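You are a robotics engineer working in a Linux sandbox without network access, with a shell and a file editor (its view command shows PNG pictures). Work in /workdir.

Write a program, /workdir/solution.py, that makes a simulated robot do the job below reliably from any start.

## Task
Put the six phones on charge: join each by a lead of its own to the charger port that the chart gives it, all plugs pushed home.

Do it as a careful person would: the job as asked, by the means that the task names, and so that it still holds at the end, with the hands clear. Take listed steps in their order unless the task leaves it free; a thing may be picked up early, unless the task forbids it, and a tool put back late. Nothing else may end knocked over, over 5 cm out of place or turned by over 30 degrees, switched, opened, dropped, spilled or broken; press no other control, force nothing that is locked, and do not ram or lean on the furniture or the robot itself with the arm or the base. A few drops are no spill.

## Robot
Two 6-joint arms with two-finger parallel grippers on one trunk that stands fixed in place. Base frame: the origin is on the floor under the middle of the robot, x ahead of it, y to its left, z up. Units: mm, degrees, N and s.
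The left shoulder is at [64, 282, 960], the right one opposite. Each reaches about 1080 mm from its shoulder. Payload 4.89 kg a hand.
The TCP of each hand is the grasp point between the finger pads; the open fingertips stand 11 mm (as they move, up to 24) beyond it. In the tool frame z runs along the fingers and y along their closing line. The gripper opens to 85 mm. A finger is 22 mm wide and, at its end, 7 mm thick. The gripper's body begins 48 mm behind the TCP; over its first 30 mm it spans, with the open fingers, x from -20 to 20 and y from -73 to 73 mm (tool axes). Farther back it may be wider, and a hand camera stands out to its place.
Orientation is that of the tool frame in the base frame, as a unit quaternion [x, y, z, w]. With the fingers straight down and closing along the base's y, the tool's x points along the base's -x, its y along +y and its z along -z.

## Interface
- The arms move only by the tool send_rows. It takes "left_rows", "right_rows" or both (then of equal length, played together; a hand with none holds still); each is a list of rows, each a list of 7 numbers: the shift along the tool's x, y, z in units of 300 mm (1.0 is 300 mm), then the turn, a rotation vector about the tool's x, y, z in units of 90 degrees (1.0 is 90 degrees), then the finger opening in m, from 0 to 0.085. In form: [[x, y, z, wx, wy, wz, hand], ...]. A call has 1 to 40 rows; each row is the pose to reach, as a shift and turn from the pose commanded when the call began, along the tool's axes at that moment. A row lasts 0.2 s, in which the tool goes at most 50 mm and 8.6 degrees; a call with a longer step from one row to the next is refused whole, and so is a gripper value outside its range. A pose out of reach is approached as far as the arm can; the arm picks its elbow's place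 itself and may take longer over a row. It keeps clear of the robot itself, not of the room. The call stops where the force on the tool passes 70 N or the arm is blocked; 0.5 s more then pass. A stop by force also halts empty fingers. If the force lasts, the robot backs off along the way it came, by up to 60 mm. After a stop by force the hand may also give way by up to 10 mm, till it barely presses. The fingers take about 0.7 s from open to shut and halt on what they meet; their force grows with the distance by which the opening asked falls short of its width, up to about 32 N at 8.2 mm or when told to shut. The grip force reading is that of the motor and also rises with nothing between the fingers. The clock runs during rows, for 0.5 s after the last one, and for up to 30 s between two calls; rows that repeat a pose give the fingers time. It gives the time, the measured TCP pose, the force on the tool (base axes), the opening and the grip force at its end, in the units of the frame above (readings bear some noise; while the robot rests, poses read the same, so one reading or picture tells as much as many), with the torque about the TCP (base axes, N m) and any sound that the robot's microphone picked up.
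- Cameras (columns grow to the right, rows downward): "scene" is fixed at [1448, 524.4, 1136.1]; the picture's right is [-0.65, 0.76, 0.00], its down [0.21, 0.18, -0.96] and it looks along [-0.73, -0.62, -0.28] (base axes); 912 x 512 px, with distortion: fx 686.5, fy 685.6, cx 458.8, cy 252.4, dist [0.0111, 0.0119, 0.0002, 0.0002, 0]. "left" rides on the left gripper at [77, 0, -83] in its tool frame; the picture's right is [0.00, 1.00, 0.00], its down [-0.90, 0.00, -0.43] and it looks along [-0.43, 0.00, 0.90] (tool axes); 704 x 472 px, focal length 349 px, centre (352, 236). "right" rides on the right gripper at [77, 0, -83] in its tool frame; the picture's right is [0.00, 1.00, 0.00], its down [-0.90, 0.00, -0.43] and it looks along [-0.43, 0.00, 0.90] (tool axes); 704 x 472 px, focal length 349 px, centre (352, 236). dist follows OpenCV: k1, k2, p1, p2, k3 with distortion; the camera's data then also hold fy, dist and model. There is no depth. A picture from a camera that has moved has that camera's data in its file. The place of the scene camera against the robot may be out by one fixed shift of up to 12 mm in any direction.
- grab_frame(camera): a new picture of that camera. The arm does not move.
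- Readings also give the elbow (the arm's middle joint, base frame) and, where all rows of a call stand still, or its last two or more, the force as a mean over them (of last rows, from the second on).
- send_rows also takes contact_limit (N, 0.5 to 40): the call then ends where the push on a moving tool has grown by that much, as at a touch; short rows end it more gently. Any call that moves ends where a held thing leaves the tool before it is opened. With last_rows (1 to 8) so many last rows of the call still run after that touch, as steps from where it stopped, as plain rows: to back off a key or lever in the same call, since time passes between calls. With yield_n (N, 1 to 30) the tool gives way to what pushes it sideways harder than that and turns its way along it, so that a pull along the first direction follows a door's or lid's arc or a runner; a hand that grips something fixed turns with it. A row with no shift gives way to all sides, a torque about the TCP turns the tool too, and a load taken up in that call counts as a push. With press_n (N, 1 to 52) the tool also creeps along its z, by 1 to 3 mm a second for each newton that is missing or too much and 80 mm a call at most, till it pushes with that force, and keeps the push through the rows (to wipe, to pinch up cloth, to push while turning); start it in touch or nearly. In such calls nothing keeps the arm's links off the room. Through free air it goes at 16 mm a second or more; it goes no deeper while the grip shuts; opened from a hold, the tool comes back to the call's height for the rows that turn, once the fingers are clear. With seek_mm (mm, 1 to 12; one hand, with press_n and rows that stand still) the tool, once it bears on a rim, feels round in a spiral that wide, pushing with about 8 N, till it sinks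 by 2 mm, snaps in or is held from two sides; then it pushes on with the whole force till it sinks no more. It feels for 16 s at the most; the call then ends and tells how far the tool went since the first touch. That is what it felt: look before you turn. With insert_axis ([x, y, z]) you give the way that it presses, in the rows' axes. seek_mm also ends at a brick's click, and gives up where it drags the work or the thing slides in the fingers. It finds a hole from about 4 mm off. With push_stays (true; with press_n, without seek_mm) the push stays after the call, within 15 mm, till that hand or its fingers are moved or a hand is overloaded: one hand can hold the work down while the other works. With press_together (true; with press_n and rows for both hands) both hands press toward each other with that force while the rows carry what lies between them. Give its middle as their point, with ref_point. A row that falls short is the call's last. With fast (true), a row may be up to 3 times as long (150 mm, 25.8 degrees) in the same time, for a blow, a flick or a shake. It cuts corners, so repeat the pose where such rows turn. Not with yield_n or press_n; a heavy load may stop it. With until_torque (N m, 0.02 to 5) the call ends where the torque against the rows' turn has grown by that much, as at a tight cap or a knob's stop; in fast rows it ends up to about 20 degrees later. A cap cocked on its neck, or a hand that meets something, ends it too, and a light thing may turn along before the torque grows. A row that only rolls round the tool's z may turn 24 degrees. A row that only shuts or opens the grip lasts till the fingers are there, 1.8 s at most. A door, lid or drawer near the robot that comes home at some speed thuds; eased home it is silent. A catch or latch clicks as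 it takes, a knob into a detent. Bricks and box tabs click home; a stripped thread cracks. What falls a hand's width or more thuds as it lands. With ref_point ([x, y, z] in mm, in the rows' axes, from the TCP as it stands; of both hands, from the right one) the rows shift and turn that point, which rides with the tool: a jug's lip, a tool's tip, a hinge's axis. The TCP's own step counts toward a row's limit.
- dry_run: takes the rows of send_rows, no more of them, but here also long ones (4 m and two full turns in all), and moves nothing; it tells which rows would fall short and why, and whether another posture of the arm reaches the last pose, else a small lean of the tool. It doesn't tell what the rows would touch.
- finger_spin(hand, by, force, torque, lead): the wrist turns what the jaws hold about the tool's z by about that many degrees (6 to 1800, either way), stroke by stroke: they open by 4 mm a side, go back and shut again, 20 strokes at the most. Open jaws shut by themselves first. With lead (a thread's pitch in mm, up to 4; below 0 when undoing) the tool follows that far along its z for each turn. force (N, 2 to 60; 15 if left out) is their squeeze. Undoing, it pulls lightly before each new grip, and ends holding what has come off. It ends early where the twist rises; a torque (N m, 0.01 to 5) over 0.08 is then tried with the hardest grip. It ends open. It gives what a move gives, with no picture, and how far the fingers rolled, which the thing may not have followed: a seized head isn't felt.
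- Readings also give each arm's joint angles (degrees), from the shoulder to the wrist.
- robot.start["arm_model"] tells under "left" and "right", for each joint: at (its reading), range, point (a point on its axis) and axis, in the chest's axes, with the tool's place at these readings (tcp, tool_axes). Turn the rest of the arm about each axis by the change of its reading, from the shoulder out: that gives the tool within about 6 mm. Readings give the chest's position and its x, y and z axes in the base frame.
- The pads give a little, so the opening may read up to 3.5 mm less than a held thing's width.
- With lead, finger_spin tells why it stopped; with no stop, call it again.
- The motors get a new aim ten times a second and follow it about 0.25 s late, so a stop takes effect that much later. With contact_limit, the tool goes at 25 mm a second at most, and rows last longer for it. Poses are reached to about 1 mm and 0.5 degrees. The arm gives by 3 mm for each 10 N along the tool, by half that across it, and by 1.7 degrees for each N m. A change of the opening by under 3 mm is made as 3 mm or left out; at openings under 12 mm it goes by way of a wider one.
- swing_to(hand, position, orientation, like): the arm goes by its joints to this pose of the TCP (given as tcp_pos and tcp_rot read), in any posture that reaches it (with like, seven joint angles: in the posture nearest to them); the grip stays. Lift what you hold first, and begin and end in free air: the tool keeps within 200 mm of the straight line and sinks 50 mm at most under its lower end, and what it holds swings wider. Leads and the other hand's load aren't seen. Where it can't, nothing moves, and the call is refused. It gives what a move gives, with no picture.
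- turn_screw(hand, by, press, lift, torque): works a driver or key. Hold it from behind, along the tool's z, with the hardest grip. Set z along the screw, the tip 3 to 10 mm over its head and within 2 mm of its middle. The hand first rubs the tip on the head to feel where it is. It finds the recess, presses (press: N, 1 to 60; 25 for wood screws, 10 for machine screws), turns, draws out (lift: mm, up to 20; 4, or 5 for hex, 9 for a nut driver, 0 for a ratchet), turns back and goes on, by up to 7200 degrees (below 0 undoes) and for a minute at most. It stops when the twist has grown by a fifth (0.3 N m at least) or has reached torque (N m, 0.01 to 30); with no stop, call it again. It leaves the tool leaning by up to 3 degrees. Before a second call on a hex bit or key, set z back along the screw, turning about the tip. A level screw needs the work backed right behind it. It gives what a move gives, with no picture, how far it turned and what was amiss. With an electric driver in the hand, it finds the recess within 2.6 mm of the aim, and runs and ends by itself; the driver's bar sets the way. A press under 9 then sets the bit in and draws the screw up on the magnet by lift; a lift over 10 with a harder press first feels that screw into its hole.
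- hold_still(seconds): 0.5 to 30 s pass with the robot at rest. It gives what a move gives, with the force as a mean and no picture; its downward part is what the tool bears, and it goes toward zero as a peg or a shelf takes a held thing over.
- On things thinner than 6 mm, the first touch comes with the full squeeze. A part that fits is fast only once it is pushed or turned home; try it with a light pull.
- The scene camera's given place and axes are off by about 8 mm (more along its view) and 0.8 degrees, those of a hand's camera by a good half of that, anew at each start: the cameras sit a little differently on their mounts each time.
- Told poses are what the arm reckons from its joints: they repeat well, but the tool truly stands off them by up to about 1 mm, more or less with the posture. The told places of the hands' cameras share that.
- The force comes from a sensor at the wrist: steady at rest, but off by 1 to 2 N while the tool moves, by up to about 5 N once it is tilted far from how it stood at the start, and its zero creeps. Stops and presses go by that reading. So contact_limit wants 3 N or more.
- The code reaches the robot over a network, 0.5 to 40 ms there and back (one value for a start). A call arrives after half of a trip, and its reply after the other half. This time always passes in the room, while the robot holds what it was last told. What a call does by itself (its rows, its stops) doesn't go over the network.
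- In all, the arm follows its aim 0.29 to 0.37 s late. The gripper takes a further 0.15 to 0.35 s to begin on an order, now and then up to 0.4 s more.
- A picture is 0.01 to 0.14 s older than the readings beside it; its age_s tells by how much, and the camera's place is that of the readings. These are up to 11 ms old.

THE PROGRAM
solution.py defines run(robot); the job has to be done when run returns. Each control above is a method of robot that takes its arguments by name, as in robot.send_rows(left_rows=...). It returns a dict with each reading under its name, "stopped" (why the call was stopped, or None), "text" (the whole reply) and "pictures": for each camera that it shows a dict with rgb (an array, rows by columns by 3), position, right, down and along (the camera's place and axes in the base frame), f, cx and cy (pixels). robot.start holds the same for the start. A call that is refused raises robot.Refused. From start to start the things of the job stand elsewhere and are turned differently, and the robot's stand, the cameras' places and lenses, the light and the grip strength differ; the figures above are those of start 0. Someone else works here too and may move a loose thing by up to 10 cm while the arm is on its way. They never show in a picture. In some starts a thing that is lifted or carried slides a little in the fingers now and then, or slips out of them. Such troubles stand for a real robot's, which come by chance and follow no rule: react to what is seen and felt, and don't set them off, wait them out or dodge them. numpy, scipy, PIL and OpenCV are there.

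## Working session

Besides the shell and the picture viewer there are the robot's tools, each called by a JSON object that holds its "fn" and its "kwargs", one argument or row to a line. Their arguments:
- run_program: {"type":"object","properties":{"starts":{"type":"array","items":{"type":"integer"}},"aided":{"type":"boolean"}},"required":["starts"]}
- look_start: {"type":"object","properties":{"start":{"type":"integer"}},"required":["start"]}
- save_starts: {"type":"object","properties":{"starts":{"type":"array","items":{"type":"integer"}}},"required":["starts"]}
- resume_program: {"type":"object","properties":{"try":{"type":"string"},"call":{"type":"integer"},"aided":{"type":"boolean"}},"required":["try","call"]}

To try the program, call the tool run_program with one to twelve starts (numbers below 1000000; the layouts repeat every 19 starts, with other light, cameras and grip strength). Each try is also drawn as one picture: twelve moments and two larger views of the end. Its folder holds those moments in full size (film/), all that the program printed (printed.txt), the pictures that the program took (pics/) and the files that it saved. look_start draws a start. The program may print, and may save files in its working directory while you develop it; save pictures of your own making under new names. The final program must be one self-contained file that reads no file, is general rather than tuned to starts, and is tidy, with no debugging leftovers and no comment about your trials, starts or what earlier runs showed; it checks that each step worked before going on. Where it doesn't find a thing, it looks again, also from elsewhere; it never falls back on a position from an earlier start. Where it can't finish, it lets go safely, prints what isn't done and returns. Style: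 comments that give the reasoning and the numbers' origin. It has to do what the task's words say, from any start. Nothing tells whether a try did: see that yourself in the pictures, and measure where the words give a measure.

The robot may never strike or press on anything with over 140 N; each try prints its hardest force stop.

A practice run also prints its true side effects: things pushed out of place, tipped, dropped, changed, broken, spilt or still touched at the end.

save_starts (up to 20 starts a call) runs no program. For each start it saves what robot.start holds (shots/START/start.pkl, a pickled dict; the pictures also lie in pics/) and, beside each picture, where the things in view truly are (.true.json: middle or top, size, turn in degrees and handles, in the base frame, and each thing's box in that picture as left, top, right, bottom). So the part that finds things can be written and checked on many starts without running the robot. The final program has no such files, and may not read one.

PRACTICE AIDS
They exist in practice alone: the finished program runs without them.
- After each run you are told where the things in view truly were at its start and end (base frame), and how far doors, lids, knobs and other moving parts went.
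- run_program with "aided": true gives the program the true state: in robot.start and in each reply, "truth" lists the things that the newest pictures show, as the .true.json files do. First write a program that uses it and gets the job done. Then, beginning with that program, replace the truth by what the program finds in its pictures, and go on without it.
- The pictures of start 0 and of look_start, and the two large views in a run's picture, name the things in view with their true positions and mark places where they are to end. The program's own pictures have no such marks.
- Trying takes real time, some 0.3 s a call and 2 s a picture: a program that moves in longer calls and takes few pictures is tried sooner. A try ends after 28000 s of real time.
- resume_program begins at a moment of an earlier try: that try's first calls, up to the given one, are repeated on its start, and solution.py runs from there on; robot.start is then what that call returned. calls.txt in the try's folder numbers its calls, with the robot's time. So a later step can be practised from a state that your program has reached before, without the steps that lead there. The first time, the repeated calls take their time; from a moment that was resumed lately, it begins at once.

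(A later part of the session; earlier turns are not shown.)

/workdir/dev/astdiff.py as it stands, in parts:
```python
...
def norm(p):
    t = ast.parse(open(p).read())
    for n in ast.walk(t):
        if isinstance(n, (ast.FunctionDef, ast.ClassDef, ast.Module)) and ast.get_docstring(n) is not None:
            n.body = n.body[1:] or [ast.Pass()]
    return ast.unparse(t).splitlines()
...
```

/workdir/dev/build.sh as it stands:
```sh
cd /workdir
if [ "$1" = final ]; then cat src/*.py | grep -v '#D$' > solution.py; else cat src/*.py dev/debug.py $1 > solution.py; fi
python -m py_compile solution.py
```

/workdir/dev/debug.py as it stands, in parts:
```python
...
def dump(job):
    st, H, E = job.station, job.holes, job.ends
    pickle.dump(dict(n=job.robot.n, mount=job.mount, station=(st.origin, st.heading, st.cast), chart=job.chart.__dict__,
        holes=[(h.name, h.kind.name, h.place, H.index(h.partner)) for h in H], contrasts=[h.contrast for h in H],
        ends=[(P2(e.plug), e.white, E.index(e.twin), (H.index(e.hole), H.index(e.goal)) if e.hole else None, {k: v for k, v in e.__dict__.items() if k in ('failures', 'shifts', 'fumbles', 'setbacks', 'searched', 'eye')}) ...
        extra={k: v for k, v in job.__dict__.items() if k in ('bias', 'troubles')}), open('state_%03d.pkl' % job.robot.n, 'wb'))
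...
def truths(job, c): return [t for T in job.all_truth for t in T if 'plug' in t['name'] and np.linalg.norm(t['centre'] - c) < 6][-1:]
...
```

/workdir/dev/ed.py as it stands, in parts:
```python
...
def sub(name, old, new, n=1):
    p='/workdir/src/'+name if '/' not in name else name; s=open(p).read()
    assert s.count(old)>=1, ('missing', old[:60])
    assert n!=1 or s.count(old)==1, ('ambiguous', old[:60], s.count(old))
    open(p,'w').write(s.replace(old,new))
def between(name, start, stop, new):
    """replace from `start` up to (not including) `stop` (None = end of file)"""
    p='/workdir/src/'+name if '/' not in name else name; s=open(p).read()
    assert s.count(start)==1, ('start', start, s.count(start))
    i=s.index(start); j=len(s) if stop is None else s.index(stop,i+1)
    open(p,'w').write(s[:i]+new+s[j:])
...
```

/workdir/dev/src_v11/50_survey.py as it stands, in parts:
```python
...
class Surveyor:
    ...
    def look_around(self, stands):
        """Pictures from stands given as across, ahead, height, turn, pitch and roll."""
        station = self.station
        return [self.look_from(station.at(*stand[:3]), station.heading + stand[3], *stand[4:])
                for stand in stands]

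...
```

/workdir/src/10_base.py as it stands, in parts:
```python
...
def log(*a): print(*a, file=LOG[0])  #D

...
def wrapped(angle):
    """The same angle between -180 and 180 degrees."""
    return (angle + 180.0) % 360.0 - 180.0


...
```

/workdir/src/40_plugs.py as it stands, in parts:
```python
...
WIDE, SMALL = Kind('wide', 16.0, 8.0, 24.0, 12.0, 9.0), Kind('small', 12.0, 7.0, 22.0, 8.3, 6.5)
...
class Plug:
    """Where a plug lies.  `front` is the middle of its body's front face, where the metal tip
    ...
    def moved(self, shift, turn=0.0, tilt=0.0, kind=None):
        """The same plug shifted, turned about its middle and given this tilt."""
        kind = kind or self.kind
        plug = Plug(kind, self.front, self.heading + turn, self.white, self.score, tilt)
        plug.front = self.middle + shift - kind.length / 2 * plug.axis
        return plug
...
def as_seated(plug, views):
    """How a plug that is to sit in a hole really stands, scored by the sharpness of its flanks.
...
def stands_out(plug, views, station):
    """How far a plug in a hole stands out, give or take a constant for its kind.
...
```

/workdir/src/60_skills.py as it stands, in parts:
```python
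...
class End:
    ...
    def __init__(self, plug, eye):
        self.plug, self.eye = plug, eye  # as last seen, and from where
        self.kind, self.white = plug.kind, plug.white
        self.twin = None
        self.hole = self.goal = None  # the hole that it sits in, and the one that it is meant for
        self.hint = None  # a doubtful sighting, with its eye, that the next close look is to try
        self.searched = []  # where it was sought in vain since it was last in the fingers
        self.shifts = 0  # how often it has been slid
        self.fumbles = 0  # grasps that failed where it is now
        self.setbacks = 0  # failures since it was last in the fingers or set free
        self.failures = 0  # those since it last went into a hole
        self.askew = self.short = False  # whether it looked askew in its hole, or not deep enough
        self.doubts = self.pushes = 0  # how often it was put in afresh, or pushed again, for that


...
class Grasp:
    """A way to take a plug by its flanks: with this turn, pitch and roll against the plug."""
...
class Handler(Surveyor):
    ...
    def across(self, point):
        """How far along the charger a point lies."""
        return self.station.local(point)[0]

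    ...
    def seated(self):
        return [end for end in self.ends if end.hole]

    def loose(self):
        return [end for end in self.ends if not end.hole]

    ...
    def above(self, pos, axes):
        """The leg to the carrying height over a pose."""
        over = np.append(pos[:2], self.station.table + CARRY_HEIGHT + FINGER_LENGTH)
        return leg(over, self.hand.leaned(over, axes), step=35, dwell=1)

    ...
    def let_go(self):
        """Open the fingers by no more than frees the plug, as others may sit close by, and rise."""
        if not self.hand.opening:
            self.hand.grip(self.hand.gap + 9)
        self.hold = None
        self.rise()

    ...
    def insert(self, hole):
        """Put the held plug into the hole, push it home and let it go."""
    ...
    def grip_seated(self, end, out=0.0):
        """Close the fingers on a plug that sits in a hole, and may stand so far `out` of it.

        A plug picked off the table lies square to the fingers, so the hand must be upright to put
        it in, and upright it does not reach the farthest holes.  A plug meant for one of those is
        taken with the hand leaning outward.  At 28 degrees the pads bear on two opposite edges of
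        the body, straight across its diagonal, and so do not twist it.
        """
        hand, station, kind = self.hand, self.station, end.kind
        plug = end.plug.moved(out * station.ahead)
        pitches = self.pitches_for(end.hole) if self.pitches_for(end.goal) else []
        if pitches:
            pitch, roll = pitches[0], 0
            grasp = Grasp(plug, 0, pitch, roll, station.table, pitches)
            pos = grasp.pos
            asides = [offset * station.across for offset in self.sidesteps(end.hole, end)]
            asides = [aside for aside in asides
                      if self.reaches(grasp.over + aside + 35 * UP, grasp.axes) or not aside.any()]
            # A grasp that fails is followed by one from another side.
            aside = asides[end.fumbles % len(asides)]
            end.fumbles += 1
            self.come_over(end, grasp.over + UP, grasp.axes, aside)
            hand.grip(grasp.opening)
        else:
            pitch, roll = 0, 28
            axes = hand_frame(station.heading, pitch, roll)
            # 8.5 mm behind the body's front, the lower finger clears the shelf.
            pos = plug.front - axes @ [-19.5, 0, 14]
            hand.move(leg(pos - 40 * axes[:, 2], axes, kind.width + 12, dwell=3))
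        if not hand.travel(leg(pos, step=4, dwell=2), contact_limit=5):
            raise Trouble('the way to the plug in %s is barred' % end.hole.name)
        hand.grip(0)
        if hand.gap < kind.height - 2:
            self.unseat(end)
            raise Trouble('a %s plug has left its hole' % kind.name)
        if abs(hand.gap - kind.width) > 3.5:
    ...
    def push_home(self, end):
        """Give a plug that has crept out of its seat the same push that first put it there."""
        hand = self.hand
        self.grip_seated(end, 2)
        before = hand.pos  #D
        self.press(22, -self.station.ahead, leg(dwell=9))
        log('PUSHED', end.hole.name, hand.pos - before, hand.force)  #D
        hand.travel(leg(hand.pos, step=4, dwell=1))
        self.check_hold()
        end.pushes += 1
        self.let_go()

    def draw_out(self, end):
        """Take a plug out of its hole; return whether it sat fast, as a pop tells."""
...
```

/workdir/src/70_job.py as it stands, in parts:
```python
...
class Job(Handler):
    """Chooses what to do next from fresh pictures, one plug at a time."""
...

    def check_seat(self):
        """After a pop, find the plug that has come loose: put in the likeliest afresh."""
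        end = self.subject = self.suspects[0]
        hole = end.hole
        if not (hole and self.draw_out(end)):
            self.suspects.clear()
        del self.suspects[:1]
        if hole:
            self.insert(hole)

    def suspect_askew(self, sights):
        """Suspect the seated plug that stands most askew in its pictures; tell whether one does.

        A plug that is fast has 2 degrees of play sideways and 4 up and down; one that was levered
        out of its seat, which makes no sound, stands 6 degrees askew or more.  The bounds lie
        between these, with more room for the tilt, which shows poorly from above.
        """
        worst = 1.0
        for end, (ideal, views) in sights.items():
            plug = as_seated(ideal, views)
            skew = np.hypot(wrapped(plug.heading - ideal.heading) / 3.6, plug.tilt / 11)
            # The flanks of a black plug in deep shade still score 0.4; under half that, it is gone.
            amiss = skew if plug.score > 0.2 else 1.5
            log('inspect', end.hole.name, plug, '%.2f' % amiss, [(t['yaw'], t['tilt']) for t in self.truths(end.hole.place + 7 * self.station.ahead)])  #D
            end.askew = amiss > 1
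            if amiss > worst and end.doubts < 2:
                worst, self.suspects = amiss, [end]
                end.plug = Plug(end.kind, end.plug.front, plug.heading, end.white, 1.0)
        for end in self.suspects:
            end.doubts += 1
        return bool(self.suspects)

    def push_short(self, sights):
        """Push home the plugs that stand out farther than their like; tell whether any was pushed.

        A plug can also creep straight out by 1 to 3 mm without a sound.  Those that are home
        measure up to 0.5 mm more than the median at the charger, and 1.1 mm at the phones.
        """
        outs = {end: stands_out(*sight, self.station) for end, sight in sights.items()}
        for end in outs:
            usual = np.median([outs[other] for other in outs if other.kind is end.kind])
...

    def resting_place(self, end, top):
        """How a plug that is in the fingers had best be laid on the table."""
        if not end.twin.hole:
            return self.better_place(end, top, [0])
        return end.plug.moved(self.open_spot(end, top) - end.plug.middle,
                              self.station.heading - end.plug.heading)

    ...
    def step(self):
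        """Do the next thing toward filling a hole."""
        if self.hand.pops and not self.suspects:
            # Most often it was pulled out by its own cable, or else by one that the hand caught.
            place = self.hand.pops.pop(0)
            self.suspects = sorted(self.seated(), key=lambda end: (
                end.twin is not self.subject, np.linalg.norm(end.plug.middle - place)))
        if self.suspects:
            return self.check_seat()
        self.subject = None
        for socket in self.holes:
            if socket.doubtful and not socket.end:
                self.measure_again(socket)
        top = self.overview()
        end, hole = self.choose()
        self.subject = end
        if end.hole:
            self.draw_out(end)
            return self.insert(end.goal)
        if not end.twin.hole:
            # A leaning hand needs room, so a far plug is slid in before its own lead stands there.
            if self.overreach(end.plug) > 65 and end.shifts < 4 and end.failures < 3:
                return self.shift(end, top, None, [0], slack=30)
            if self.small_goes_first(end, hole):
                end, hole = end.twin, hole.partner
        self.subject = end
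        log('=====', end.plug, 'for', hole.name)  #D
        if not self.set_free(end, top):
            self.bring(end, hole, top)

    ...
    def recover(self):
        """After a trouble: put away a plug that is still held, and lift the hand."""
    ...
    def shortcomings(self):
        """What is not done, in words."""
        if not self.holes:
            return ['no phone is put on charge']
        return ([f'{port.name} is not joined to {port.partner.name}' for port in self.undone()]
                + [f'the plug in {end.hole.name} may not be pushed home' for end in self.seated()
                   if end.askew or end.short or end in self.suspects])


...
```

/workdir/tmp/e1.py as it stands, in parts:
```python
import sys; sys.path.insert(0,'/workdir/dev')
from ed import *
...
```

View /workdir/runs/043_start315/film.png

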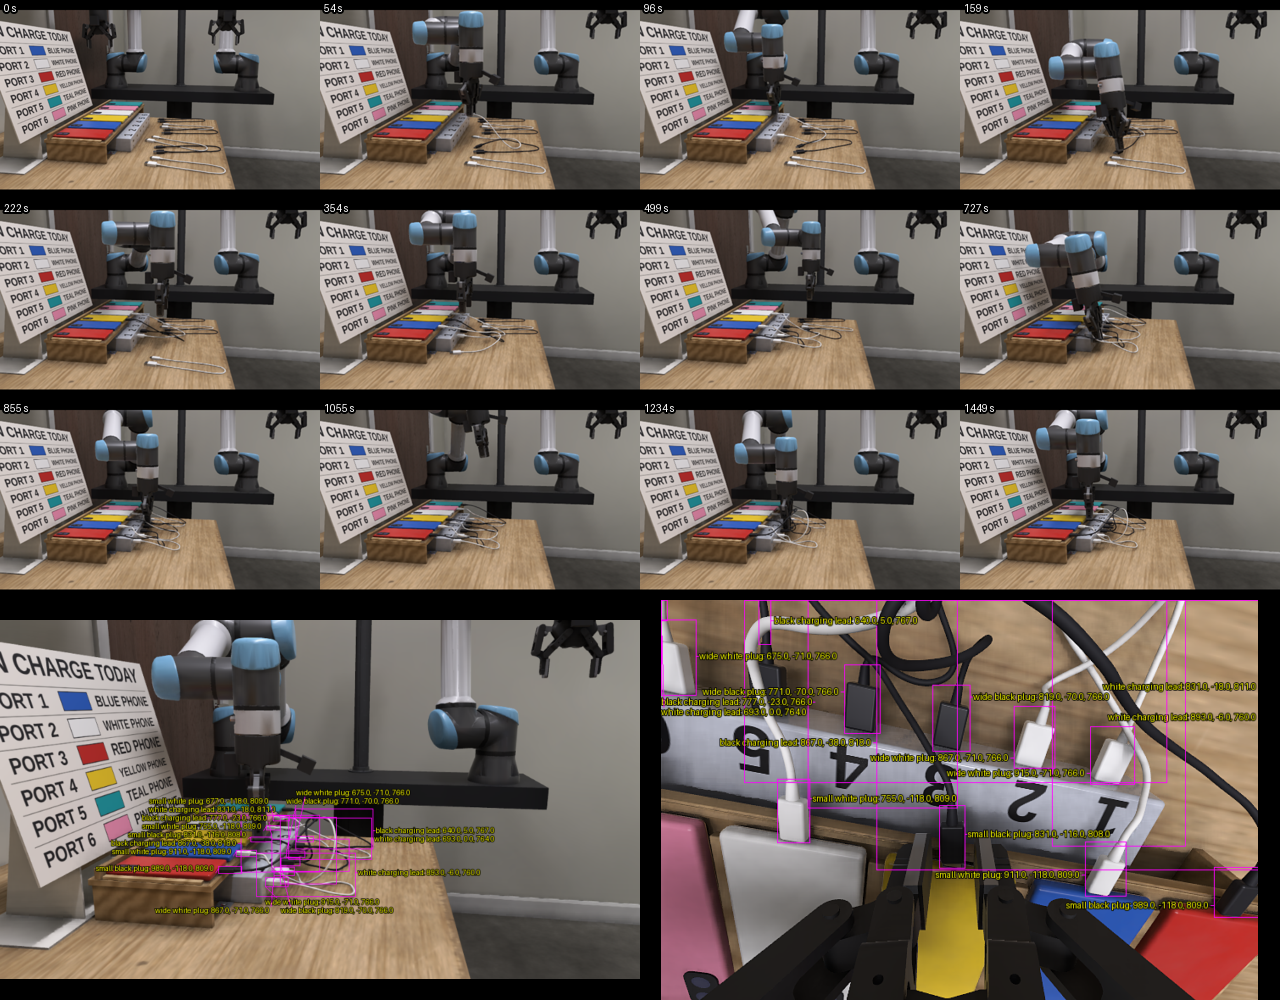

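```bash
cd /workdir; python - <<'E'
import sys
sys.path.insert(0,'/workdir/dev')
from ed import *
sub(K,"""        self.askew = self.short = False  # whether it looked askew in its hole, or not deep enough
""","""        self.skew = 0.0  # how askew it looked in its hole; over 1 is too much
        self.short = False  # whether it looked not deep enough
""")
sub(K,"""        plug = end.plug.moved(out * station.ahead)
""","""        # An askew plug bears on the rim with a corner, and stands out by 0.3 mm for each degree.
        out += 0.3 * abs(wrapped(end.plug.heading - station.heading))
        plug = end.plug.moved(out * end.plug.axis)
        # After a grasp that failed, the fingers keep farther from the rim.
        aim = plug.moved(min(end.fumbles, 3) * plug.axis)
        end.fumbles += 1
""")
sub(K,"grasp = Grasp(plug, 0, pitch, roll, station.table, pitches)","grasp = Grasp(aim, 0, pitch, roll, station.table, pitches)")
sub(K,"""            aside = asides[end.fumbles % len(asides)]
            end.fumbles += 1
""","""            aside = asides[(end.fumbles - 1) % len(asides)]
""")
sub(K,"pos = plug.front - axes @ [-19.5, 0, 14]","pos = aim.front - axes @ [-19.5, 0, 14]")
sub(K,"""        end.pushes += 1
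        self.let_go()""","""        end.fumbles, end.pushes = 0, end.pushes + 1
        self.let_go()""")
between(J,'    def check_seat(self):','    def resting_place(','''    def check_seat(self):
        """Put the likeliest suspect in afresh.  If it was loose, the others are cleared."""
        end = self.subject = self.suspects[0]
        hole = end.hole
        # One that cannot be had is left to the last inspection.
        if end.failures > 5:
            return self.suspects.remove(end)
        if not (hole and self.draw_out(end)):
            self.suspects.clear()
        del self.suspects[:1]
        if hole:
            self.insert(hole)

    def judge_seated(self):
        """Look at the seated plugs from close by, and note which of them are not home.

        A plug that is fast has 2 degrees of play sideways and 4 up and down; one that was levered
        out of its seat, which makes no sound, stands 6 degrees askew or more.  The bounds lie
        between these, with more room for the tilt, which shows poorly from above.  A plug can also
        creep straight out by 1 to 3 mm.  Those that are home measure up to 0.5 mm more than the
        median of their kind at the charger, and 1.1 mm at the phones.
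        """
        heading, outs = self.station.heading, {}
        views = self.look_around([(across, -25, 150, 0, 0, 0) for across in range(-230, 200, 70)])
        for end in self.seated():
            ideal = Plug(end.kind, end.hole.place, heading, end.white, 1.0)
            views.sort(key=lambda view: abs(self.across(view.pos) - self.across(ideal.front)))
            plug, outs[end] = as_seated(ideal, views[:3]), stands_out(ideal, views[:3], self.station)
            skew = np.hypot(wrapped(plug.heading - heading) / 3.6, plug.tilt / 11)
            # The flanks of a black plug in deep shade still score 0.4; under half that, it is gone.
            end.skew = skew if plug.score > 0.2 else 1.5
            log('inspect', end.hole.name, plug, '%.2f' % end.skew, [(t['yaw'], t['tilt']) for t in self.truths(end.hole.place + 7 * self.station.ahead)])  #D
            turned = plug.heading if skew > 1 and plug.score > 0.2 else heading
            end.plug = Plug(end.kind, end.plug.front, turned, end.white, 1.0)
        for end in outs:
            usual = np.median([outs[other] for other in outs if other.kind is end.kind])
            log('stands out', end.hole.name, '%.2f' % (outs[end] - usual))  #D
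            # If it looks the same after two firm pushes, it is the picture that misleads.
            end.short = outs[end] - usual > (0.7 if end.kind is WIDE else 1.2) and end.pushes < 2

    def inspect(self):
        """Suspect the plug that stands most askew, or else push home those that stand out; tell
        whether there was nothing of the kind to do."""
        self.judge_seated()
        askew = [end for end in self.seated() if end.skew > 1 and end.doubts < 2]
        if askew:
            self.suspects = [max(askew, key=lambda end: end.skew)]
            self.suspects[0].doubts += 1
            return False
        short = [end for end in self.seated() if end.short and end.failures < 4]
        for end in short:
            self.subject = end
            self.push_home(end)
        return not short

''')
sub(J,"""            # Most often it was pulled out by its own cable, or else by one that the hand caught.
            place = self.hand.pops.pop(0)
            self.suspects = sorted(self.seated(), key=lambda end: (
                end.twin is not self.subject, np.linalg.norm(end.plug.middle - place)))
""","""            # A plug has come loose.  If none looks so, it is most often one that was pulled by its
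            # own cable, or else by one that the hand caught.
            self.judge_seated()
            place = self.hand.pops.pop(0)
            self.suspects = sorted(self.seated(), key=lambda end: (
                end.skew <= 1 and not end.short, end.twin is not self.subject,
                np.linalg.norm(end.plug.middle - place)))
""")
sub(J,"if end.askew or end.short or end in self.suspects])","if end.skew > 1 or end.short or end in self.suspects])")
E
grep -n "fumbles" src/*.py; grep -n "def look_around" -A22 src/50_survey.py; grep -n "class Plug" -A50 src/40_plugs.py | head -70
```

```text
src/60_skills.py:33:        self.fumbles = 0  # grasps that failed where it is now
src/60_skills.py:361:        end.fumbles, end.setbacks, end.searched = 0, 0, []
src/60_skills.py:663:        end.fumbles = 0
src/60_skills.py:678:        aim = plug.moved(min(end.fumbles, 3) * plug.axis)
src/60_skills.py:679:        end.fumbles += 1
src/60_skills.py:689:            aside = asides[(end.fumbles - 1) % len(asides)]
src/60_skills.py:717:        end.fumbles, end.pushes = 0, end.pushes + 1
src/70_job.py:204:        end.shifts, end.fumbles = end.shifts + 1, 0
src/70_job.py:378:            end.setbacks, end.shifts, end.fumbles, end.searched = 0, 0, 0, []
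src/70_job.py:439:        if end.fumbles >= 2 or not grasp:
src/70_job.py:445:        end.fumbles += 1
46:    def look_around(self, stands):
47-        """Pictures from stands given as across, ahead, height, turn, pitch and roll."""
48-        station = self.station
49-        return [self.look_from(station.at(*stand[:3]), station.heading + stand[3], *stand[4:])
50-                for stand in stands]
51-
52-    def find_station(self):
53-        """Find the rack from above, and return that picture.
54-
55-        From 350 mm over the table the camera takes in most of what the right hand can reach.
56-        """
57-        # The left hand makes room.  The right one turns close to the trunk, away from the board.
58-        Hand(self.robot, 'left').move(leg([520, 460, 1100]))
59-        self.hand.move(leg([min(self.hand.pos[0], 540), self.hand.pos[1], 1100]),
60-                       leg([560, -130, 1100], hand_frame(135)))
61-        for x, y in ((780, -130), (760, -30), (700, 100)):
62-            view = self.look_from(np.array([x, y, 1090.0]), 90, -10)
63-            if self.place_station(view):
64-                return view
65-        raise Trouble('the rack with the phones is not to be seen')
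66-
67-    def place_station(self, view):
68-        """Set the station roughly by the rack; tell whether this picture shows it."""
16:class Plug:
17-    """Where a plug lies.  `front` is the middle of its body's front face, where the metal tip
18-    begins; `heading` points from there back to its cable, and that end is raised by `tilt`.
19-
20-    The `score` tells how well its outline fits the picture: a plug in the open scores 0.7, one
21-    among cables 0.55, and cables alone up to 0.45.
22-    """
23-
24-    def __init__(self, kind, front, heading, white, score, tilt=0.0):
25-        self.kind, self.front, self.heading, self.tilt = kind, front, heading % 360, tilt
26-        self.white, self.score = white, score
27-        self.measured = False  # whether its height and tilt are known for sure
28-        self.axis = np.cos(np.radians(tilt)) * direction(heading) + np.sin(np.radians(tilt)) * UP
29-
30-    def at(self, back):
31-        """The point of its axis so far behind the front face."""
32-        return self.front + back * self.axis
33-
34-    @property
35-    def middle(self):
36-        return self.at(self.kind.length / 2)
37-
38-    @property
39-    def cable_end(self):
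40-        return self.at(self.kind.length + SLEEVE_LENGTH)
41-
42-    def spine(self):
43-        """Points along its axis from the tip to the sleeve's end, and its half width at each."""
44-        kind = self.kind
45-        backs = np.arange(-kind.tip_length, kind.length + SLEEVE_LENGTH + 1, 3.0)
46-        widths = np.select([backs < 0, backs < kind.length + 1], [kind.tip_width, kind.width],
47-                           SLEEVE_WIDTH)
48-        return self.at(backs[:, None]), widths / 2
49-
50-    def moved(self, shift, turn=0.0, tilt=0.0, kind=None):
51-        """The same plug shifted, turned about its middle and given this tilt."""
52-        kind = kind or self.kind
53-        plug = Plug(kind, self.front, self.heading + turn, self.white, self.score, tilt)
54-        plug.front = self.middle + shift - kind.length / 2 * plug.axis
55-        return plug
56-    def __repr__(self): return '%s%s(%.0f,%.0f,%.0f q%.2f%s)' % (self.kind.name[0], 'bw'[int(self.white)], *self.middle[:2], self.heading, self.score, ' z%.1f t%.1f' % (self.middle[2], self.tilt) if self.tilt or abs(self.middle[2] - 744) > 2 else '')  #D
57-
58-
59-@functools.lru_cache(2000)
60-def outline(kind, step, slant=(0.0, 0.0)):
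61-    """A filter that answers 1 to this plug's outline, and the row of its body's front face.
62-
63-    Rows run from the tip back along the cable.  The first layer weighs what has the plug's own
64-    colour, the second what has the other.  Seen from aside, a plug shows its flanks too and looks
65-    wider and longer by its height times `slant` (less a little for its rounded edges).
66-    """
```

```bash
cd /workdir; cat > tmp/force.py <<'E'
_inspect = Job.inspect
def inspect(self):
    done = _inspect(self)
    if done and not getattr(self, 'forced', 0):
        self.forced = 1
        dump(self); log('-- state', self.robot.n)
        for end in self.seated():
            self.subject = end
            try: self.push_home(end)
            except Trouble as t: log('PUSH TROUBLE', end.hole and end.hole.name, t); self.recover()
            end.pushes = 0
            if self.hand.pops: break
        return False
    return done
Job.inspect = inspect
E
sh dev/build.sh tmp/force.py
```

```text
(no output)
```

{"fn": "run_program", "kwargs": {
  "starts": [315,319,320,321,322,323],
  "aided": true
}}

```text
start 315: the program ran to its end; ended at 954 s after 508 calls; force stops 0; side effects: none; picture: runs/044_start315/film.png
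truly, at the start (base frame, mm): white charging lead middle [1010.0, 108.0, 742.0]; wide white plug middle [1016.0, -5.0, 744.0], turned 173.0 degrees; small white plug middle [978.0, 0.0, 743.0], turned 173.0 degrees; black charging lead middle [893.0, 110.0, 743.0]; wide black plug middle [937.0, 5.0, 744.0], turned -167.0 degrees; small black plug middle [900.0, -2.0, 744.0], turned -168.0 degrees; white charging lead middle [865.0, 72.0, 743.0]; wide white plug middle [848.0, -40.0, 744.0], turned 164.0 degrees; small white plug middle [812.0, -27.0, 743.0], turned 163.0 degrees; black charging lead middle [728.0, 114.0, 743.0]; wide black plug middle [768.0, 6.0, 744.0], turned -169.0 degrees; small black plug middle [729.0, 4.0, 743.0], turned -168.0 degrees; white charging lead middle [680.0, 99.0, 743.0]; wide white plug middle [697.0, -12.0, 744.0], turned 179.0 degrees; small white plug middle [658.0, -12.0, 743.0], turned 178.0 degrees; black charging lead middle [581.0, 72.0, 742.0]
truly, at the end (base frame, mm): white charging lead middle [920.0, 1.0, 763.0]; wide white plug middle [915.0, -71.0, 766.0], turned 180.0 degrees; small white plug middle [912.0, -118.0, 809.0], turned -180.0 degrees; black charging lead middle [899.0, -23.0, 773.0]; wide black plug middle [819.0, -71.0, 766.0], turned 180.0 degrees; small black plug middle [989.0, -118.0, 809.0], turned -180.0 degrees; white charging lead middle [800.0, -9.0, 765.0]; wide white plug middle [867.0, -71.0, 766.0], turned 180.0 degrees; small white plug middle [756.0, -118.0, 809.0], turned 180.0 degrees; black charging lead middle [757.0, -16.0, 767.0]; wide black plug middle [771.0, -71.0, 766.0], turned 180.0 degrees; small black plug middle [833.0, -118.0, 809.0], turned -180.0 degrees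; white charging lead middle [670.0, 1.0, 763.0]; wide white plug middle [675.0, -71.0, 766.0], turned 180.0 degrees; small white plug middle [677.0, -118.0, 809.0], turned -180.0 degrees; black charging lead middle [639.0, 5.0, 768.0]
Not done: [] troubles 1 []

start 319: the program ran to its end; ended at 946 s after 497 calls; force stops 0; side effects: none; picture: runs/044_start319/film.png
truly, at the start (base frame, mm): white charging lead middle [964.0, 153.0, 742.0]; wide white plug middle [1011.0, 50.0, 744.0], turned -166.0 degrees; small white plug middle [974.0, 41.0, 743.0], turned -166.0 degrees; black charging lead middle [856.0, 134.0, 743.0]; wide black plug middle [908.0, 33.0, 744.0], turned -163.0 degrees; small black plug middle [872.0, 23.0, 743.0], turned -166.0 degrees; white charging lead middle [853.0, 73.0, 744.0]; wide white plug middle [874.0, -37.0, 744.0], turned 177.0 degrees; small white plug middle [836.0, -34.0, 743.0], turned 177.0 degrees; black charging lead middle [805.0, 103.0, 743.0]; wide black plug middle [792.0, -9.0, 744.0], turned 164.0 degrees; small black plug middle [755.0, 1.0, 743.0], turned 164.0 degrees; white charging lead middle [668.0, 97.0, 742.0]; wide white plug middle [696.0, -12.0, 744.0], turned -175.0 degrees; small white plug middle [659.0, -15.0, 743.0], turned -175.0 degrees; black charging lead middle [605.0, 66.0, 742.0]
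truly, at the end (base frame, mm): white charging lead middle [884.0, -13.0, 762.0]; wide white plug middle [915.0, -71.0, 766.0], turned 180.0 degrees; small white plug middle [912.0, -118.0, 809.0], turned 180.0 degrees; black charging lead middle [910.0, -18.0, 771.0]; wide black plug middle [819.0, -71.0, 766.0], turned 180.0 degrees; small black plug middle [990.0, -118.0, 809.0], turned -180.0 degrees; white charging lead middle [803.0, -7.0, 763.0]; wide white plug middle [867.0, -71.0, 766.0], turned -180.0 degrees; small white plug middle [757.0, -118.0, 809.0], turned 180.0 degrees; black charging lead middle [838.0, -20.0, 767.0]; wide black plug middle [771.0, -71.0, 766.0], turned 180.0 degrees; small black plug middle [833.0, -118.0, 808.0], turned 180.0 degrees; white charging lead middle [657.0, 0.0, 767.0]; wide white plug middle [675.0, -71.0, 766.0], turned 180.0 degrees; small white plug middle [677.0, -118.0, 809.0], turned -180.0 degrees; black charging lead middle [639.0, 5.0, 767.0]
Not done: [] troubles 0 []

start 320: the program ran to its end; ended at 972 s after 531 calls; force stops 0; side effects: none; picture: runs/044_start320/film.png
truly, at the start (base frame, mm): white charging lead middle [992.0, 88.0, 742.0]; wide white plug middle [1018.0, -21.0, 744.0], turned -176.0 degrees; small white plug middle [981.0, -24.0, 743.0], turned -176.0 degrees; black charging lead middle [938.0, 75.0, 742.0]; wide black plug middle [947.0, -37.0, 744.0], turned 175.0 degrees; small black plug middle [909.0, -34.0, 743.0], turned 175.0 degrees; white charging lead middle [846.0, 119.0, 742.0]; wide white plug middle [869.0, 9.0, 744.0], turned -178.0 degrees; small white plug middle [831.0, 8.0, 743.0], turned -178.0 degrees; black charging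 lead middle [784.0, 136.0, 742.0]; wide black plug middle [794.0, 22.0, 744.0], turned -179.0 degrees; small black plug middle [757.0, 29.0, 743.0], turned 172.0 degrees; white charging lead middle [717.0, 104.0, 742.0]; wide white plug middle [714.0, -9.0, 744.0], turned 168.0 degrees; small white plug middle [677.0, -2.0, 743.0], turned 168.0 degrees; black charging lead middle [551.0, 79.0, 740.0]
truly, at the end (base frame, mm): white charging lead middle [941.0, -4.0, 762.0]; wide white plug middle [915.0, -71.0, 766.0], turned 180.0 degrees; small white plug middle [911.0, -118.0, 809.0], turned 180.0 degrees; black charging lead middle [915.0, -17.0, 769.0]; wide black plug middle [819.0, -71.0, 766.0], turned 180.0 degrees; small black plug middle [989.0, -118.0, 809.0], turned -180.0 degrees; white charging lead middle [798.0, -8.0, 765.0]; wide white plug middle [867.0, -71.0, 766.0], turned -180.0 degrees; small white plug middle [757.0, -118.0, 809.0], turned 180.0 degrees; black charging lead middle [827.0, -17.0, 770.0]; wide black plug middle [771.0, -71.0, 766.0], turned -180.0 degrees; small black plug middle [833.0, -118.0, 809.0], turned -180.0 degrees; white charging lead middle [661.0, 1.0, 766.0]; wide white plug middle [675.0, -71.0, 766.0], turned 180.0 degrees; small white plug middle [677.0, -118.0, 809.0], turned -180.0 degrees; black charging lead middle [639.0, 5.0, 767.0]
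Not done: [] troubles 1 []

start 321: the program ran to its end; ended at 982 s after 539 calls; force stops 0; side effects: none; picture: runs/044_start321/film.png
truly, at the start (base frame, mm): white charging lead middle [1032.0, 120.0, 742.0]; wide white plug middle [996.0, 13.0, 744.0], turned 152.0 degrees; small white plug middle [963.0, 31.0, 743.0], turned 152.0 degrees; black charging lead middle [857.0, 129.0, 742.0]; wide black plug middle [874.0, 17.0, 744.0], turned 179.0 degrees; small black plug middle [836.0, 18.0, 743.0], turned 179.0 degrees; white charging lead middle [926.0, 70.0, 742.0]; wide white plug middle [926.0, -42.0, 744.0], turned 170.0 degrees; small white plug middle [888.0, -36.0, 743.0], turned 170.0 degrees; black charging lead middle [736.0, 107.0, 742.0]; wide black plug middle [776.0, 1.0, 744.0], turned -169.0 degrees; small black plug middle [739.0, -6.0, 743.0], turned -169.0 degrees; white charging lead middle [680.0, 101.0, 742.0]; wide white plug middle [696.0, -10.0, 744.0], turned 178.0 degrees; small white plug middle [658.0, -9.0, 743.0], turned 178.0 degrees; black charging lead middle [571.0, 24.0, 742.0]
truly, at the end (base frame, mm): white charging lead middle [971.0, -42.0, 762.0]; wide white plug middle [915.0, -71.0, 766.0], turned 180.0 degrees; small white plug middle [911.0, -118.0, 809.0], turned 180.0 degrees; black charging lead middle [797.0, -7.0, 764.0]; wide black plug middle [867.0, -71.0, 766.0], turned -180.0 degrees; small black plug middle [755.0, -118.0, 809.0], turned -180.0 degrees; white charging lead middle [918.0, -17.0, 769.0]; wide white plug middle [819.0, -71.0, 766.0], turned 180.0 degrees; small white plug middle [989.0, -118.0, 809.0], turned -180.0 degrees; black charging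 lead middle [826.0, -15.0, 769.0]; wide black plug middle [771.0, -71.0, 766.0], turned -180.0 degrees; small black plug middle [833.0, -118.0, 809.0], turned -180.0 degrees; white charging lead middle [651.0, -4.0, 764.0]; wide white plug middle [675.0, -71.0, 766.0], turned 180.0 degrees; small white plug middle [678.0, -118.0, 809.0], turned 180.0 degrees; black charging lead middle [640.0, 5.0, 767.0]
Not done: [] troubles 0 []

start 322: the program ran to its end; ended at 1466 s after 740 calls; force stops 0; side effects: none; picture: runs/044_start322/film.png
truly, at the start (base frame, mm): white charging lead middle [1017.0, 58.0, 742.0]; wide white plug middle [1036.0, -53.0, 744.0], turned 180.0 degrees; small white plug middle [997.0, -53.0, 743.0], turned 180.0 degrees; black charging lead middle [848.0, 143.0, 744.0]; wide black plug middle [911.0, 51.0, 744.0], turned -163.0 degrees; small black plug middle [878.0, 34.0, 743.0], turned -160.0 degrees; white charging lead middle [821.0, 131.0, 743.0]; wide white plug middle [832.0, 19.0, 744.0], turned 176.0 degrees; small white plug middle [794.0, 21.0, 743.0], turned 176.0 degrees; black charging lead middle [741.0, 81.0, 742.0]; wide black plug middle [768.0, -28.0, 744.0], turned -175.0 degrees; small black plug middle [731.0, -31.0, 743.0], turned -175.0 degrees; white charging lead middle [687.0, 98.0, 743.0]; wide white plug middle [696.0, -16.0, 744.0], turned 175.0 degrees; small white plug middle [658.0, -10.0, 743.0], turned 173.0 degrees; black charging lead middle [653.0, 163.0, 742.0]
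truly, at the end (base frame, mm): white charging lead middle [852.0, -28.0, 803.0]; wide white plug middle [882.0, 15.0, 757.0], turned -89.0 degrees; small white plug middle [911.0, -118.0, 809.0], turned 180.0 degrees; black charging lead middle [890.0, -22.0, 803.0]; wide black plug middle [819.0, -70.0, 767.0], turned 180.0 degrees; small black plug middle [986.0, -116.0, 809.0], turned -162.0 degrees; white charging lead middle [839.0, -22.0, 791.0]; wide white plug middle [867.0, -70.0, 766.0], turned 180.0 degrees; small white plug middle [757.0, -118.0, 809.0], turned 178.0 degrees; black charging lead middle [836.0, -2.0, 776.0]; wide black plug middle [771.0, -71.0, 766.0], turned 180.0 degrees; small black plug middle [834.0, -118.0, 809.0], turned -180.0 degrees; white charging lead middle [651.0, 0.0, 766.0]; wide white plug middle [675.0, -71.0, 766.0], turned 180.0 degrees; small white plug middle [678.0, -118.0, 809.0], turned 180.0 degrees; black charging lead middle [639.0, 5.0, 767.0]
ABORT
ABORT
Not done: ['port 1 is not joined to phone 5 from the robot'] troubles 19 []

start 323: the program ran to its end; ended at 1220 s after 645 calls; force stops 0; side effects: none; picture: runs/044_start323/film.png
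truly, at the start (base frame, mm): white charging lead middle [959.0, 71.0, 743.0]; wide white plug middle [1016.0, -26.0, 744.0], turned -160.0 degrees; small white plug middle [985.0, -38.0, 743.0], turned -156.0 degrees; black charging lead middle [918.0, 75.0, 743.0]; wide black plug middle [933.0, -40.0, 744.0], turned -174.0 degrees; small black plug middle [888.0, -30.0, 743.0], turned 176.0 degrees; white charging lead middle [819.0, 74.0, 743.0]; wide white plug middle [851.0, -33.0, 744.0], turned -174.0 degrees; small white plug middle [817.0, -38.0, 743.0], turned -178.0 degrees; black charging lead middle [786.0, 133.0, 743.0]; wide black plug middle [790.0, 19.0, 745.0], turned 170.0 degrees; small black plug middle [754.0, 27.0, 743.0], turned 171.0 degrees; white charging lead middle [724.0, 67.0, 742.0]; wide white plug middle [737.0, -45.0, 744.0], turned 177.0 degrees; small white plug middle [699.0, -43.0, 743.0], turned 177.0 degrees; black charging lead middle [669.0, 177.0, 741.0]
truly, at the end (base frame, mm): white charging lead middle [917.0, -9.0, 765.0]; wide white plug middle [915.0, -71.0, 766.0], turned 180.0 degrees; small white plug middle [912.0, -118.0, 809.0], turned 180.0 degrees; black charging lead middle [911.0, -15.0, 767.0]; wide black plug middle [819.0, -71.0, 766.0], turned 180.0 degrees; small black plug middle [989.0, -118.0, 809.0], turned -180.0 degrees; white charging lead middle [795.0, -12.0, 763.0]; wide white plug middle [867.0, -71.0, 766.0], turned -180.0 degrees; small white plug middle [757.0, -118.0, 809.0], turned 179.0 degrees; black charging lead middle [795.0, 0.0, 769.0]; wide black plug middle [771.0, -71.0, 766.0], turned 180.0 degrees; small black plug middle [833.0, -118.0, 809.0], turned -180.0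 degrees; white charging lead middle [635.0, -27.0, 761.0]; wide white plug middle [675.0, -70.0, 765.0], turned 180.0 degrees; small white plug middle [677.0, -118.0, 809.0], turned -180.0 degrees; black charging lead middle [646.0, -15.0, 767.0]
Not done: [] troubles 0 []
```

```bash
cd /workdir; for s in 315 320 323; do echo "== $s"; grep -n "TROUBLE\|pop" runs/044_start$s/log.txt | cut -c1-200; done; echo; python dev/s.py 044_start322 | cut -c1-200 | grep -v "^overview\|^inspect\|^stands\|  single\|  overlay" | head -230
```

```text
== 315
335:TROUBLE something lies beside the wide plug
384:    r 9 aim [827.7 -85.1 821.3] at [828.2 -85.4 820.6] F [-2.  -0.8 -2.4] gap 13.6 t 457.4  ['heard: pop']
538:    r 9 aim [723.6 -42.5 787.3] at [723.3 -41.9 786.8] F [-0.1 -0.2  0.7] gap 16.1 t 644.0  ['heard: pop']
== 320
270:TROUBLE the fingers closed to 0.0 mm on the small plug
405:    r 9 aim [827.8 -85.8 819.8] at [828.4 -85.5 819.6] F [-0.8 -0.6  1.8] gap 13.6 t 463.6  ['heard: pop']
574:    r 9 aim [723.3 -42.8 787.2] at [723.2 -42.9 786.8] F [0.4 0.3 0.3] gap 16.1 t 659.7  ['heard: pop']
== 323
485:    r 9 aim [826.6 -85.6 821.2] at [826.3 -85.6 821.1] F [ 1.3 -1.3  0.6] gap 13.7 t 573.0  ['heard: pop']
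731:    r 9 aim [722.8 -42.3 787.2] at [722.8 -42.5 787.1] F [ 0.5 -0.9  0. ] gap 16.0 t 858.6  ['heard: pop']
851:    r 9 aim [756.5 -89.5 831.2] at [756.1 -89.7 830.7] F [ 0.3 -0.7 -0.1] gap 12.0 t 988.0  ['heard: pop']
947:PUSH TROUBLE port 6 the way to the plug in port 6 is barred


S21[23] ww(834,24,86 q0.84)>port2[25][27] q0.80 take0,0,0 ins[36] [-0.5 -0.2 1. ] 90.0 90 t9.2 OK [-0.5 -0.2 0.1]
S40[42] sw(795,24,88 q0.81)>phone3[44][46] q0.79 e6/0 take0,0,0 ins[55] [ 0.3 -0.6 0.6] 90.0 91 t6.6 OK [-0.5 -0. -0.6]
S59[61] sb(883,5,173 q0.71)>phone6[63][65] q0.70 e6/8 take0,0,2 ins[77] [0.6 0.2 0.2] 91.0 92 t7.2 OK [-0.4 -0.8 -0.2]
S81[83] wb(920,9,164 q0.75)>port3[85][87] q0.76 take0,-5,8[95] before level [-0.8 -1.5 1.9] 91.0 80 level 0 -5 0 2.4 ins side-13[100] [-0.6 -1.3 0. ] 90.0 90 t8.5 OK [-0.4 0.6 0.3]
S104[106] shift ww(1038,-49,91>(955,-41,91 shift sw(1000,-49,91>(925,-41,91[108][110] q0.76 sl0,0,27
S116[118] shift ww(1038,-49,91>(955,-41,91[120][122] q0.75 sl0,0,39
S128[130] sw(925,-40,73 q0.76)>phone5[132][134] q0.80 take0,10,0 ins[143] [-0.5 0.5 0. ] 90.0 90 t7.1 OK [-0.4 -0.7 -0.2]
S147[149][151][153] ww(965,-61,114 q0.70)>port1[155][157] q0.70 shift ww(963,-62,112>(920,-31,105 sl0,-30,18
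S162[164] ww(958,-49,126 q0.65)>port1[166][168] q0.76 shift ww(956,-48,125>(915,-31,105 sl0,-15,15
S173[175][177][179] ww(952,-55,119 q0.70)>port1[181][183] q0.73 shift ww(951,-54,120>(910,-31,105 sl0,-15,12
S188[190][192][194] ww(948,-55,118 q0.71)>port1[196][198] q0.71 e0/4 take-20,5,8 TROUBLE the wide plug is caught under something, or has slipped put down ww(815,83,90 q0.71)
S213[215][217][219] ?ww(815,83,90 q0.71)>port1[221][223] q0.30 z750.6 t-36.6 lying ww(812,84,90 q-0.30) other 0.40 TROUBLE the wide plug is not where it was seen
S224[226][228][230] ?ww(815,83,90 q0.71)>port1[232][234] q0.57 z752.4 t-16.1 lying ww(853,61,17 q0.51) other 0.64 e6/4 take0,20,0 TROUBLE the fingers closed to 8.5 mm on the wide plug
S244[247][249][251] ?ww(845,65,3 q0.57 z752.4 t-16.1)>port1[253][255] q0.57 z753.0 t-16.8 lying ww(852,60,15 q0.51) other 0.64 TROUBLE the wide plug is not where it was seen
S255[257][259][261] ?ww(845,65,3 q0.57 z752.4 t-16.1)>port1 HEARD: pop'] hang [804.8 92.7 743.4] [ 795.8 38. 1193.3] True ins[274] [-0.2 -0.1 -0.5] 90.0 91 t6.9 OK [-0.9 -0.4 -0.2]
S278[280][282][284] ?ww(805,93,160 q0.57)>port1[286][288] q0.48 lying ww(789,82,170 q0.31) other 0.63 TROUBLE the wide plug is not where it was seen
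S289[291][293][295] ?ww(805,93,160 q0.57)>port1[297][299] q0.46 lying ww(791,83,172 q0.32) other 0.66 TROUBLE the wide plug is not where it was seen
S300[302] ?ww(805,93,160 q0.57)>port1[304][306] q0.48 z744.3 t4.1 lying ww(789,82,171 q0.34) other 0.63 TROUBLE the wide plug is not where it was seen
S307[309][311][313] ?ww(805,93,160 q0.57)>port1 HEARD: pop'] hang [845. 32.8 743.4] [ 835.8 -22. 1193.1] True ins[326] [ 0.4 -0.3 0.4] 90.0 90 t6.8 OK [-0.5 -0.3 0.3]
S330[332][334][336] ?ww(845,33,160 q0.57)>port1[338][340] q0.47 z745.1 t8.0 lying ww(826,28,136 q0.29) other 0.59 TROUBLE the wide plug is not where it was seen
S341[343][345][347] ?ww(845,33,160 q0.57)>port1[349][351] q0.41 z745.7 t11.3 lying ww(828,31,150 q0.17) other 0.59 TROUBLE the wide plug is not where it was seen
S352[354][356][358] HEARD: pop'] ins[366] [-0.2 -0.2 0.3] 90.0 91 t1.6 t0.4 t1.7 r1.8 r1.7 r2.3 r2.9 r3.4 r4.0 r4.5 r4.3[382] failed [-0.7 0.9 0.6] 90.0 90 ins side20[387] [-0.8 0.9 0.5] 90.0 91 t4.1 
S400[402][404][406] ?ww(845,33,160 q0.57)>port1[408][410] q0.45 z753.6 t0.0 lying ww(864,-28,14 q0.48) other 0.55 TROUBLE the wide plug is not where it was seen
S411[413][415][417] wb(768,-23,99 q0.72)>port4[419][421] q0.76 e6/0 take0,0,0 ins side-43[430] [-0.5 -0.3 0.2] 90.0 90 t9.2 OK [-0.6 -0.2 -0.2]
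S434[436][438][440] sb(730,-28,106 q0.72)>phone4[442][444] q0.77 take0,0,0 ins[453] [-0.5 -0.2 0.3] 90.0 90 t6.8 OK [-0.6 -0.2 0. ]
S457[459][461][463] ww(697,-12,85 q0.76)>port6[465][467] q0.80 take0,0,0 ins[476] [-0.1 -0.1 0.5] 90.0 90 t9.3 OK [-0.7 -0.2 -0.4]
S480[482][484][486] sw(659,-7,87 q0.79)>phone2[488][490] q0.79 e6/0 take0,0,0 ins[499] [-0.6 -0.5 0.5] 90.0 90 t6.5 OK [-0.1 0.5 -0. ]
S503[505][507][509] HEARD: pop'] ins side31[519] [-0.4 0. 0.7] 90.0 90 t9.0 OK [-0.5 0.1 0.1]
S523[525][527][529] wb(589,19,33 q0.67)>port5[531][533] q0.72 take5,0,0 ins[543] t10.3 OK [-0.5 -1.4 -0.4]
S547[549][551][553] sb(597,63,32 q0.75)>phone1[555][557] q0.76 take10,0,0 ins[566] t6.6 OK [-0.6 0.5 0. ]
S570[572][574][576] ?ww(845,33,160 q0.57)>port1 HEARD: pop'] hang [784.9 52.6 743.4] [ 775. -1.8 1193.6] True ins[589] [ 0.3 0.2 -0.2] 90.0 90 t6.8 OK [-1.1 -0.2 0. ]
S593[595][597][599] ?ww(785,53,160 q0.57)>port1[601][603] q-0.30 z757.1 t0.0 lying ww(793,35,160 q-0.30) other -0.30 TROUBLE the wide plug is not where it was seen
S604[606][608][610] ?ww(785,53,160 q0.57)>port1[612][614] q-0.30 z747.1 t0.0 lying ww(793,35,160 q-0.30) other -0.30 TROUBLE the wide plug is not where it was seen
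S615[617][619][621] ?ww(785,53,160 q0.57)>port1[623][625] q-0.15 z761.3 t0.0 lying ww(793,35,160 q-0.30) other 0.00 TROUBLE the wide plug is not where it was seen
S626[628][630][632] ?ww(785,53,160 q0.57)>port1 HEARD: pop'] hang [804.9 52.7 743.4] [ 794.4 -2.5 1193.3] True ins[645] [-0.6 -0.1 0.3] 90.0 89 t6.8 OK [-1.2 -0.3 0.3]
S649[651][653][655] ?ww(805,53,160 q0.57)>port1[657][659] q-0.14 z767.5 t0.0 lying ww(813,35,160 q-0.30) other -0.22 TROUBLE the wide plug is not where it was seen
S660[662][664][666] ?ww(805,53,160 q0.57)>port1[668][670] q-0.30 lying ww(813,35,160 q-0.30) other -0.30 TROUBLE the wide plug is not where it was seen
S671[673][675][677] ?ww(805,53,160 q0.57)>port1[679][681] q-0.17 z834.4 t0.0 lying ww(813,35,160 q-0.30) other -0.06 TROUBLE the wide plug is not where it was seen
S682[684][686][688] ?ww(805,53,160 q0.57)>port1 HEARD: pop'] hang [814.9 52.7 743.4] [ 805.2 -2.5 1194.2] True ins[701] [-0.4 -0.4 -0.3] 90.0 89 t6.6 OK [-1.1 0.1 0.2]
S705[707][709][711] ?ww(815,53,160 q0.57)>port1[713][715] q0.00 lying ww(817,49,160 q-0.30) TROUBLE the wide plug is not where it was seen
S716[718][720][722] ?ww(815,53,160 q0.57)>port1[724][726] q-0.30 lying ww(818,48,160 q-0.30) other -0.30 TROUBLE the wide plug is not where it was seen
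S727[729][731][733] ?ww(815,53,160 q0.57)>port1[735][737] q-0.20 z747.6 t20.7 lying ww(818,50,160 q-0.30) other -0.09 TROUBLE the wide plug is not where it was seen[738][739][740]
```

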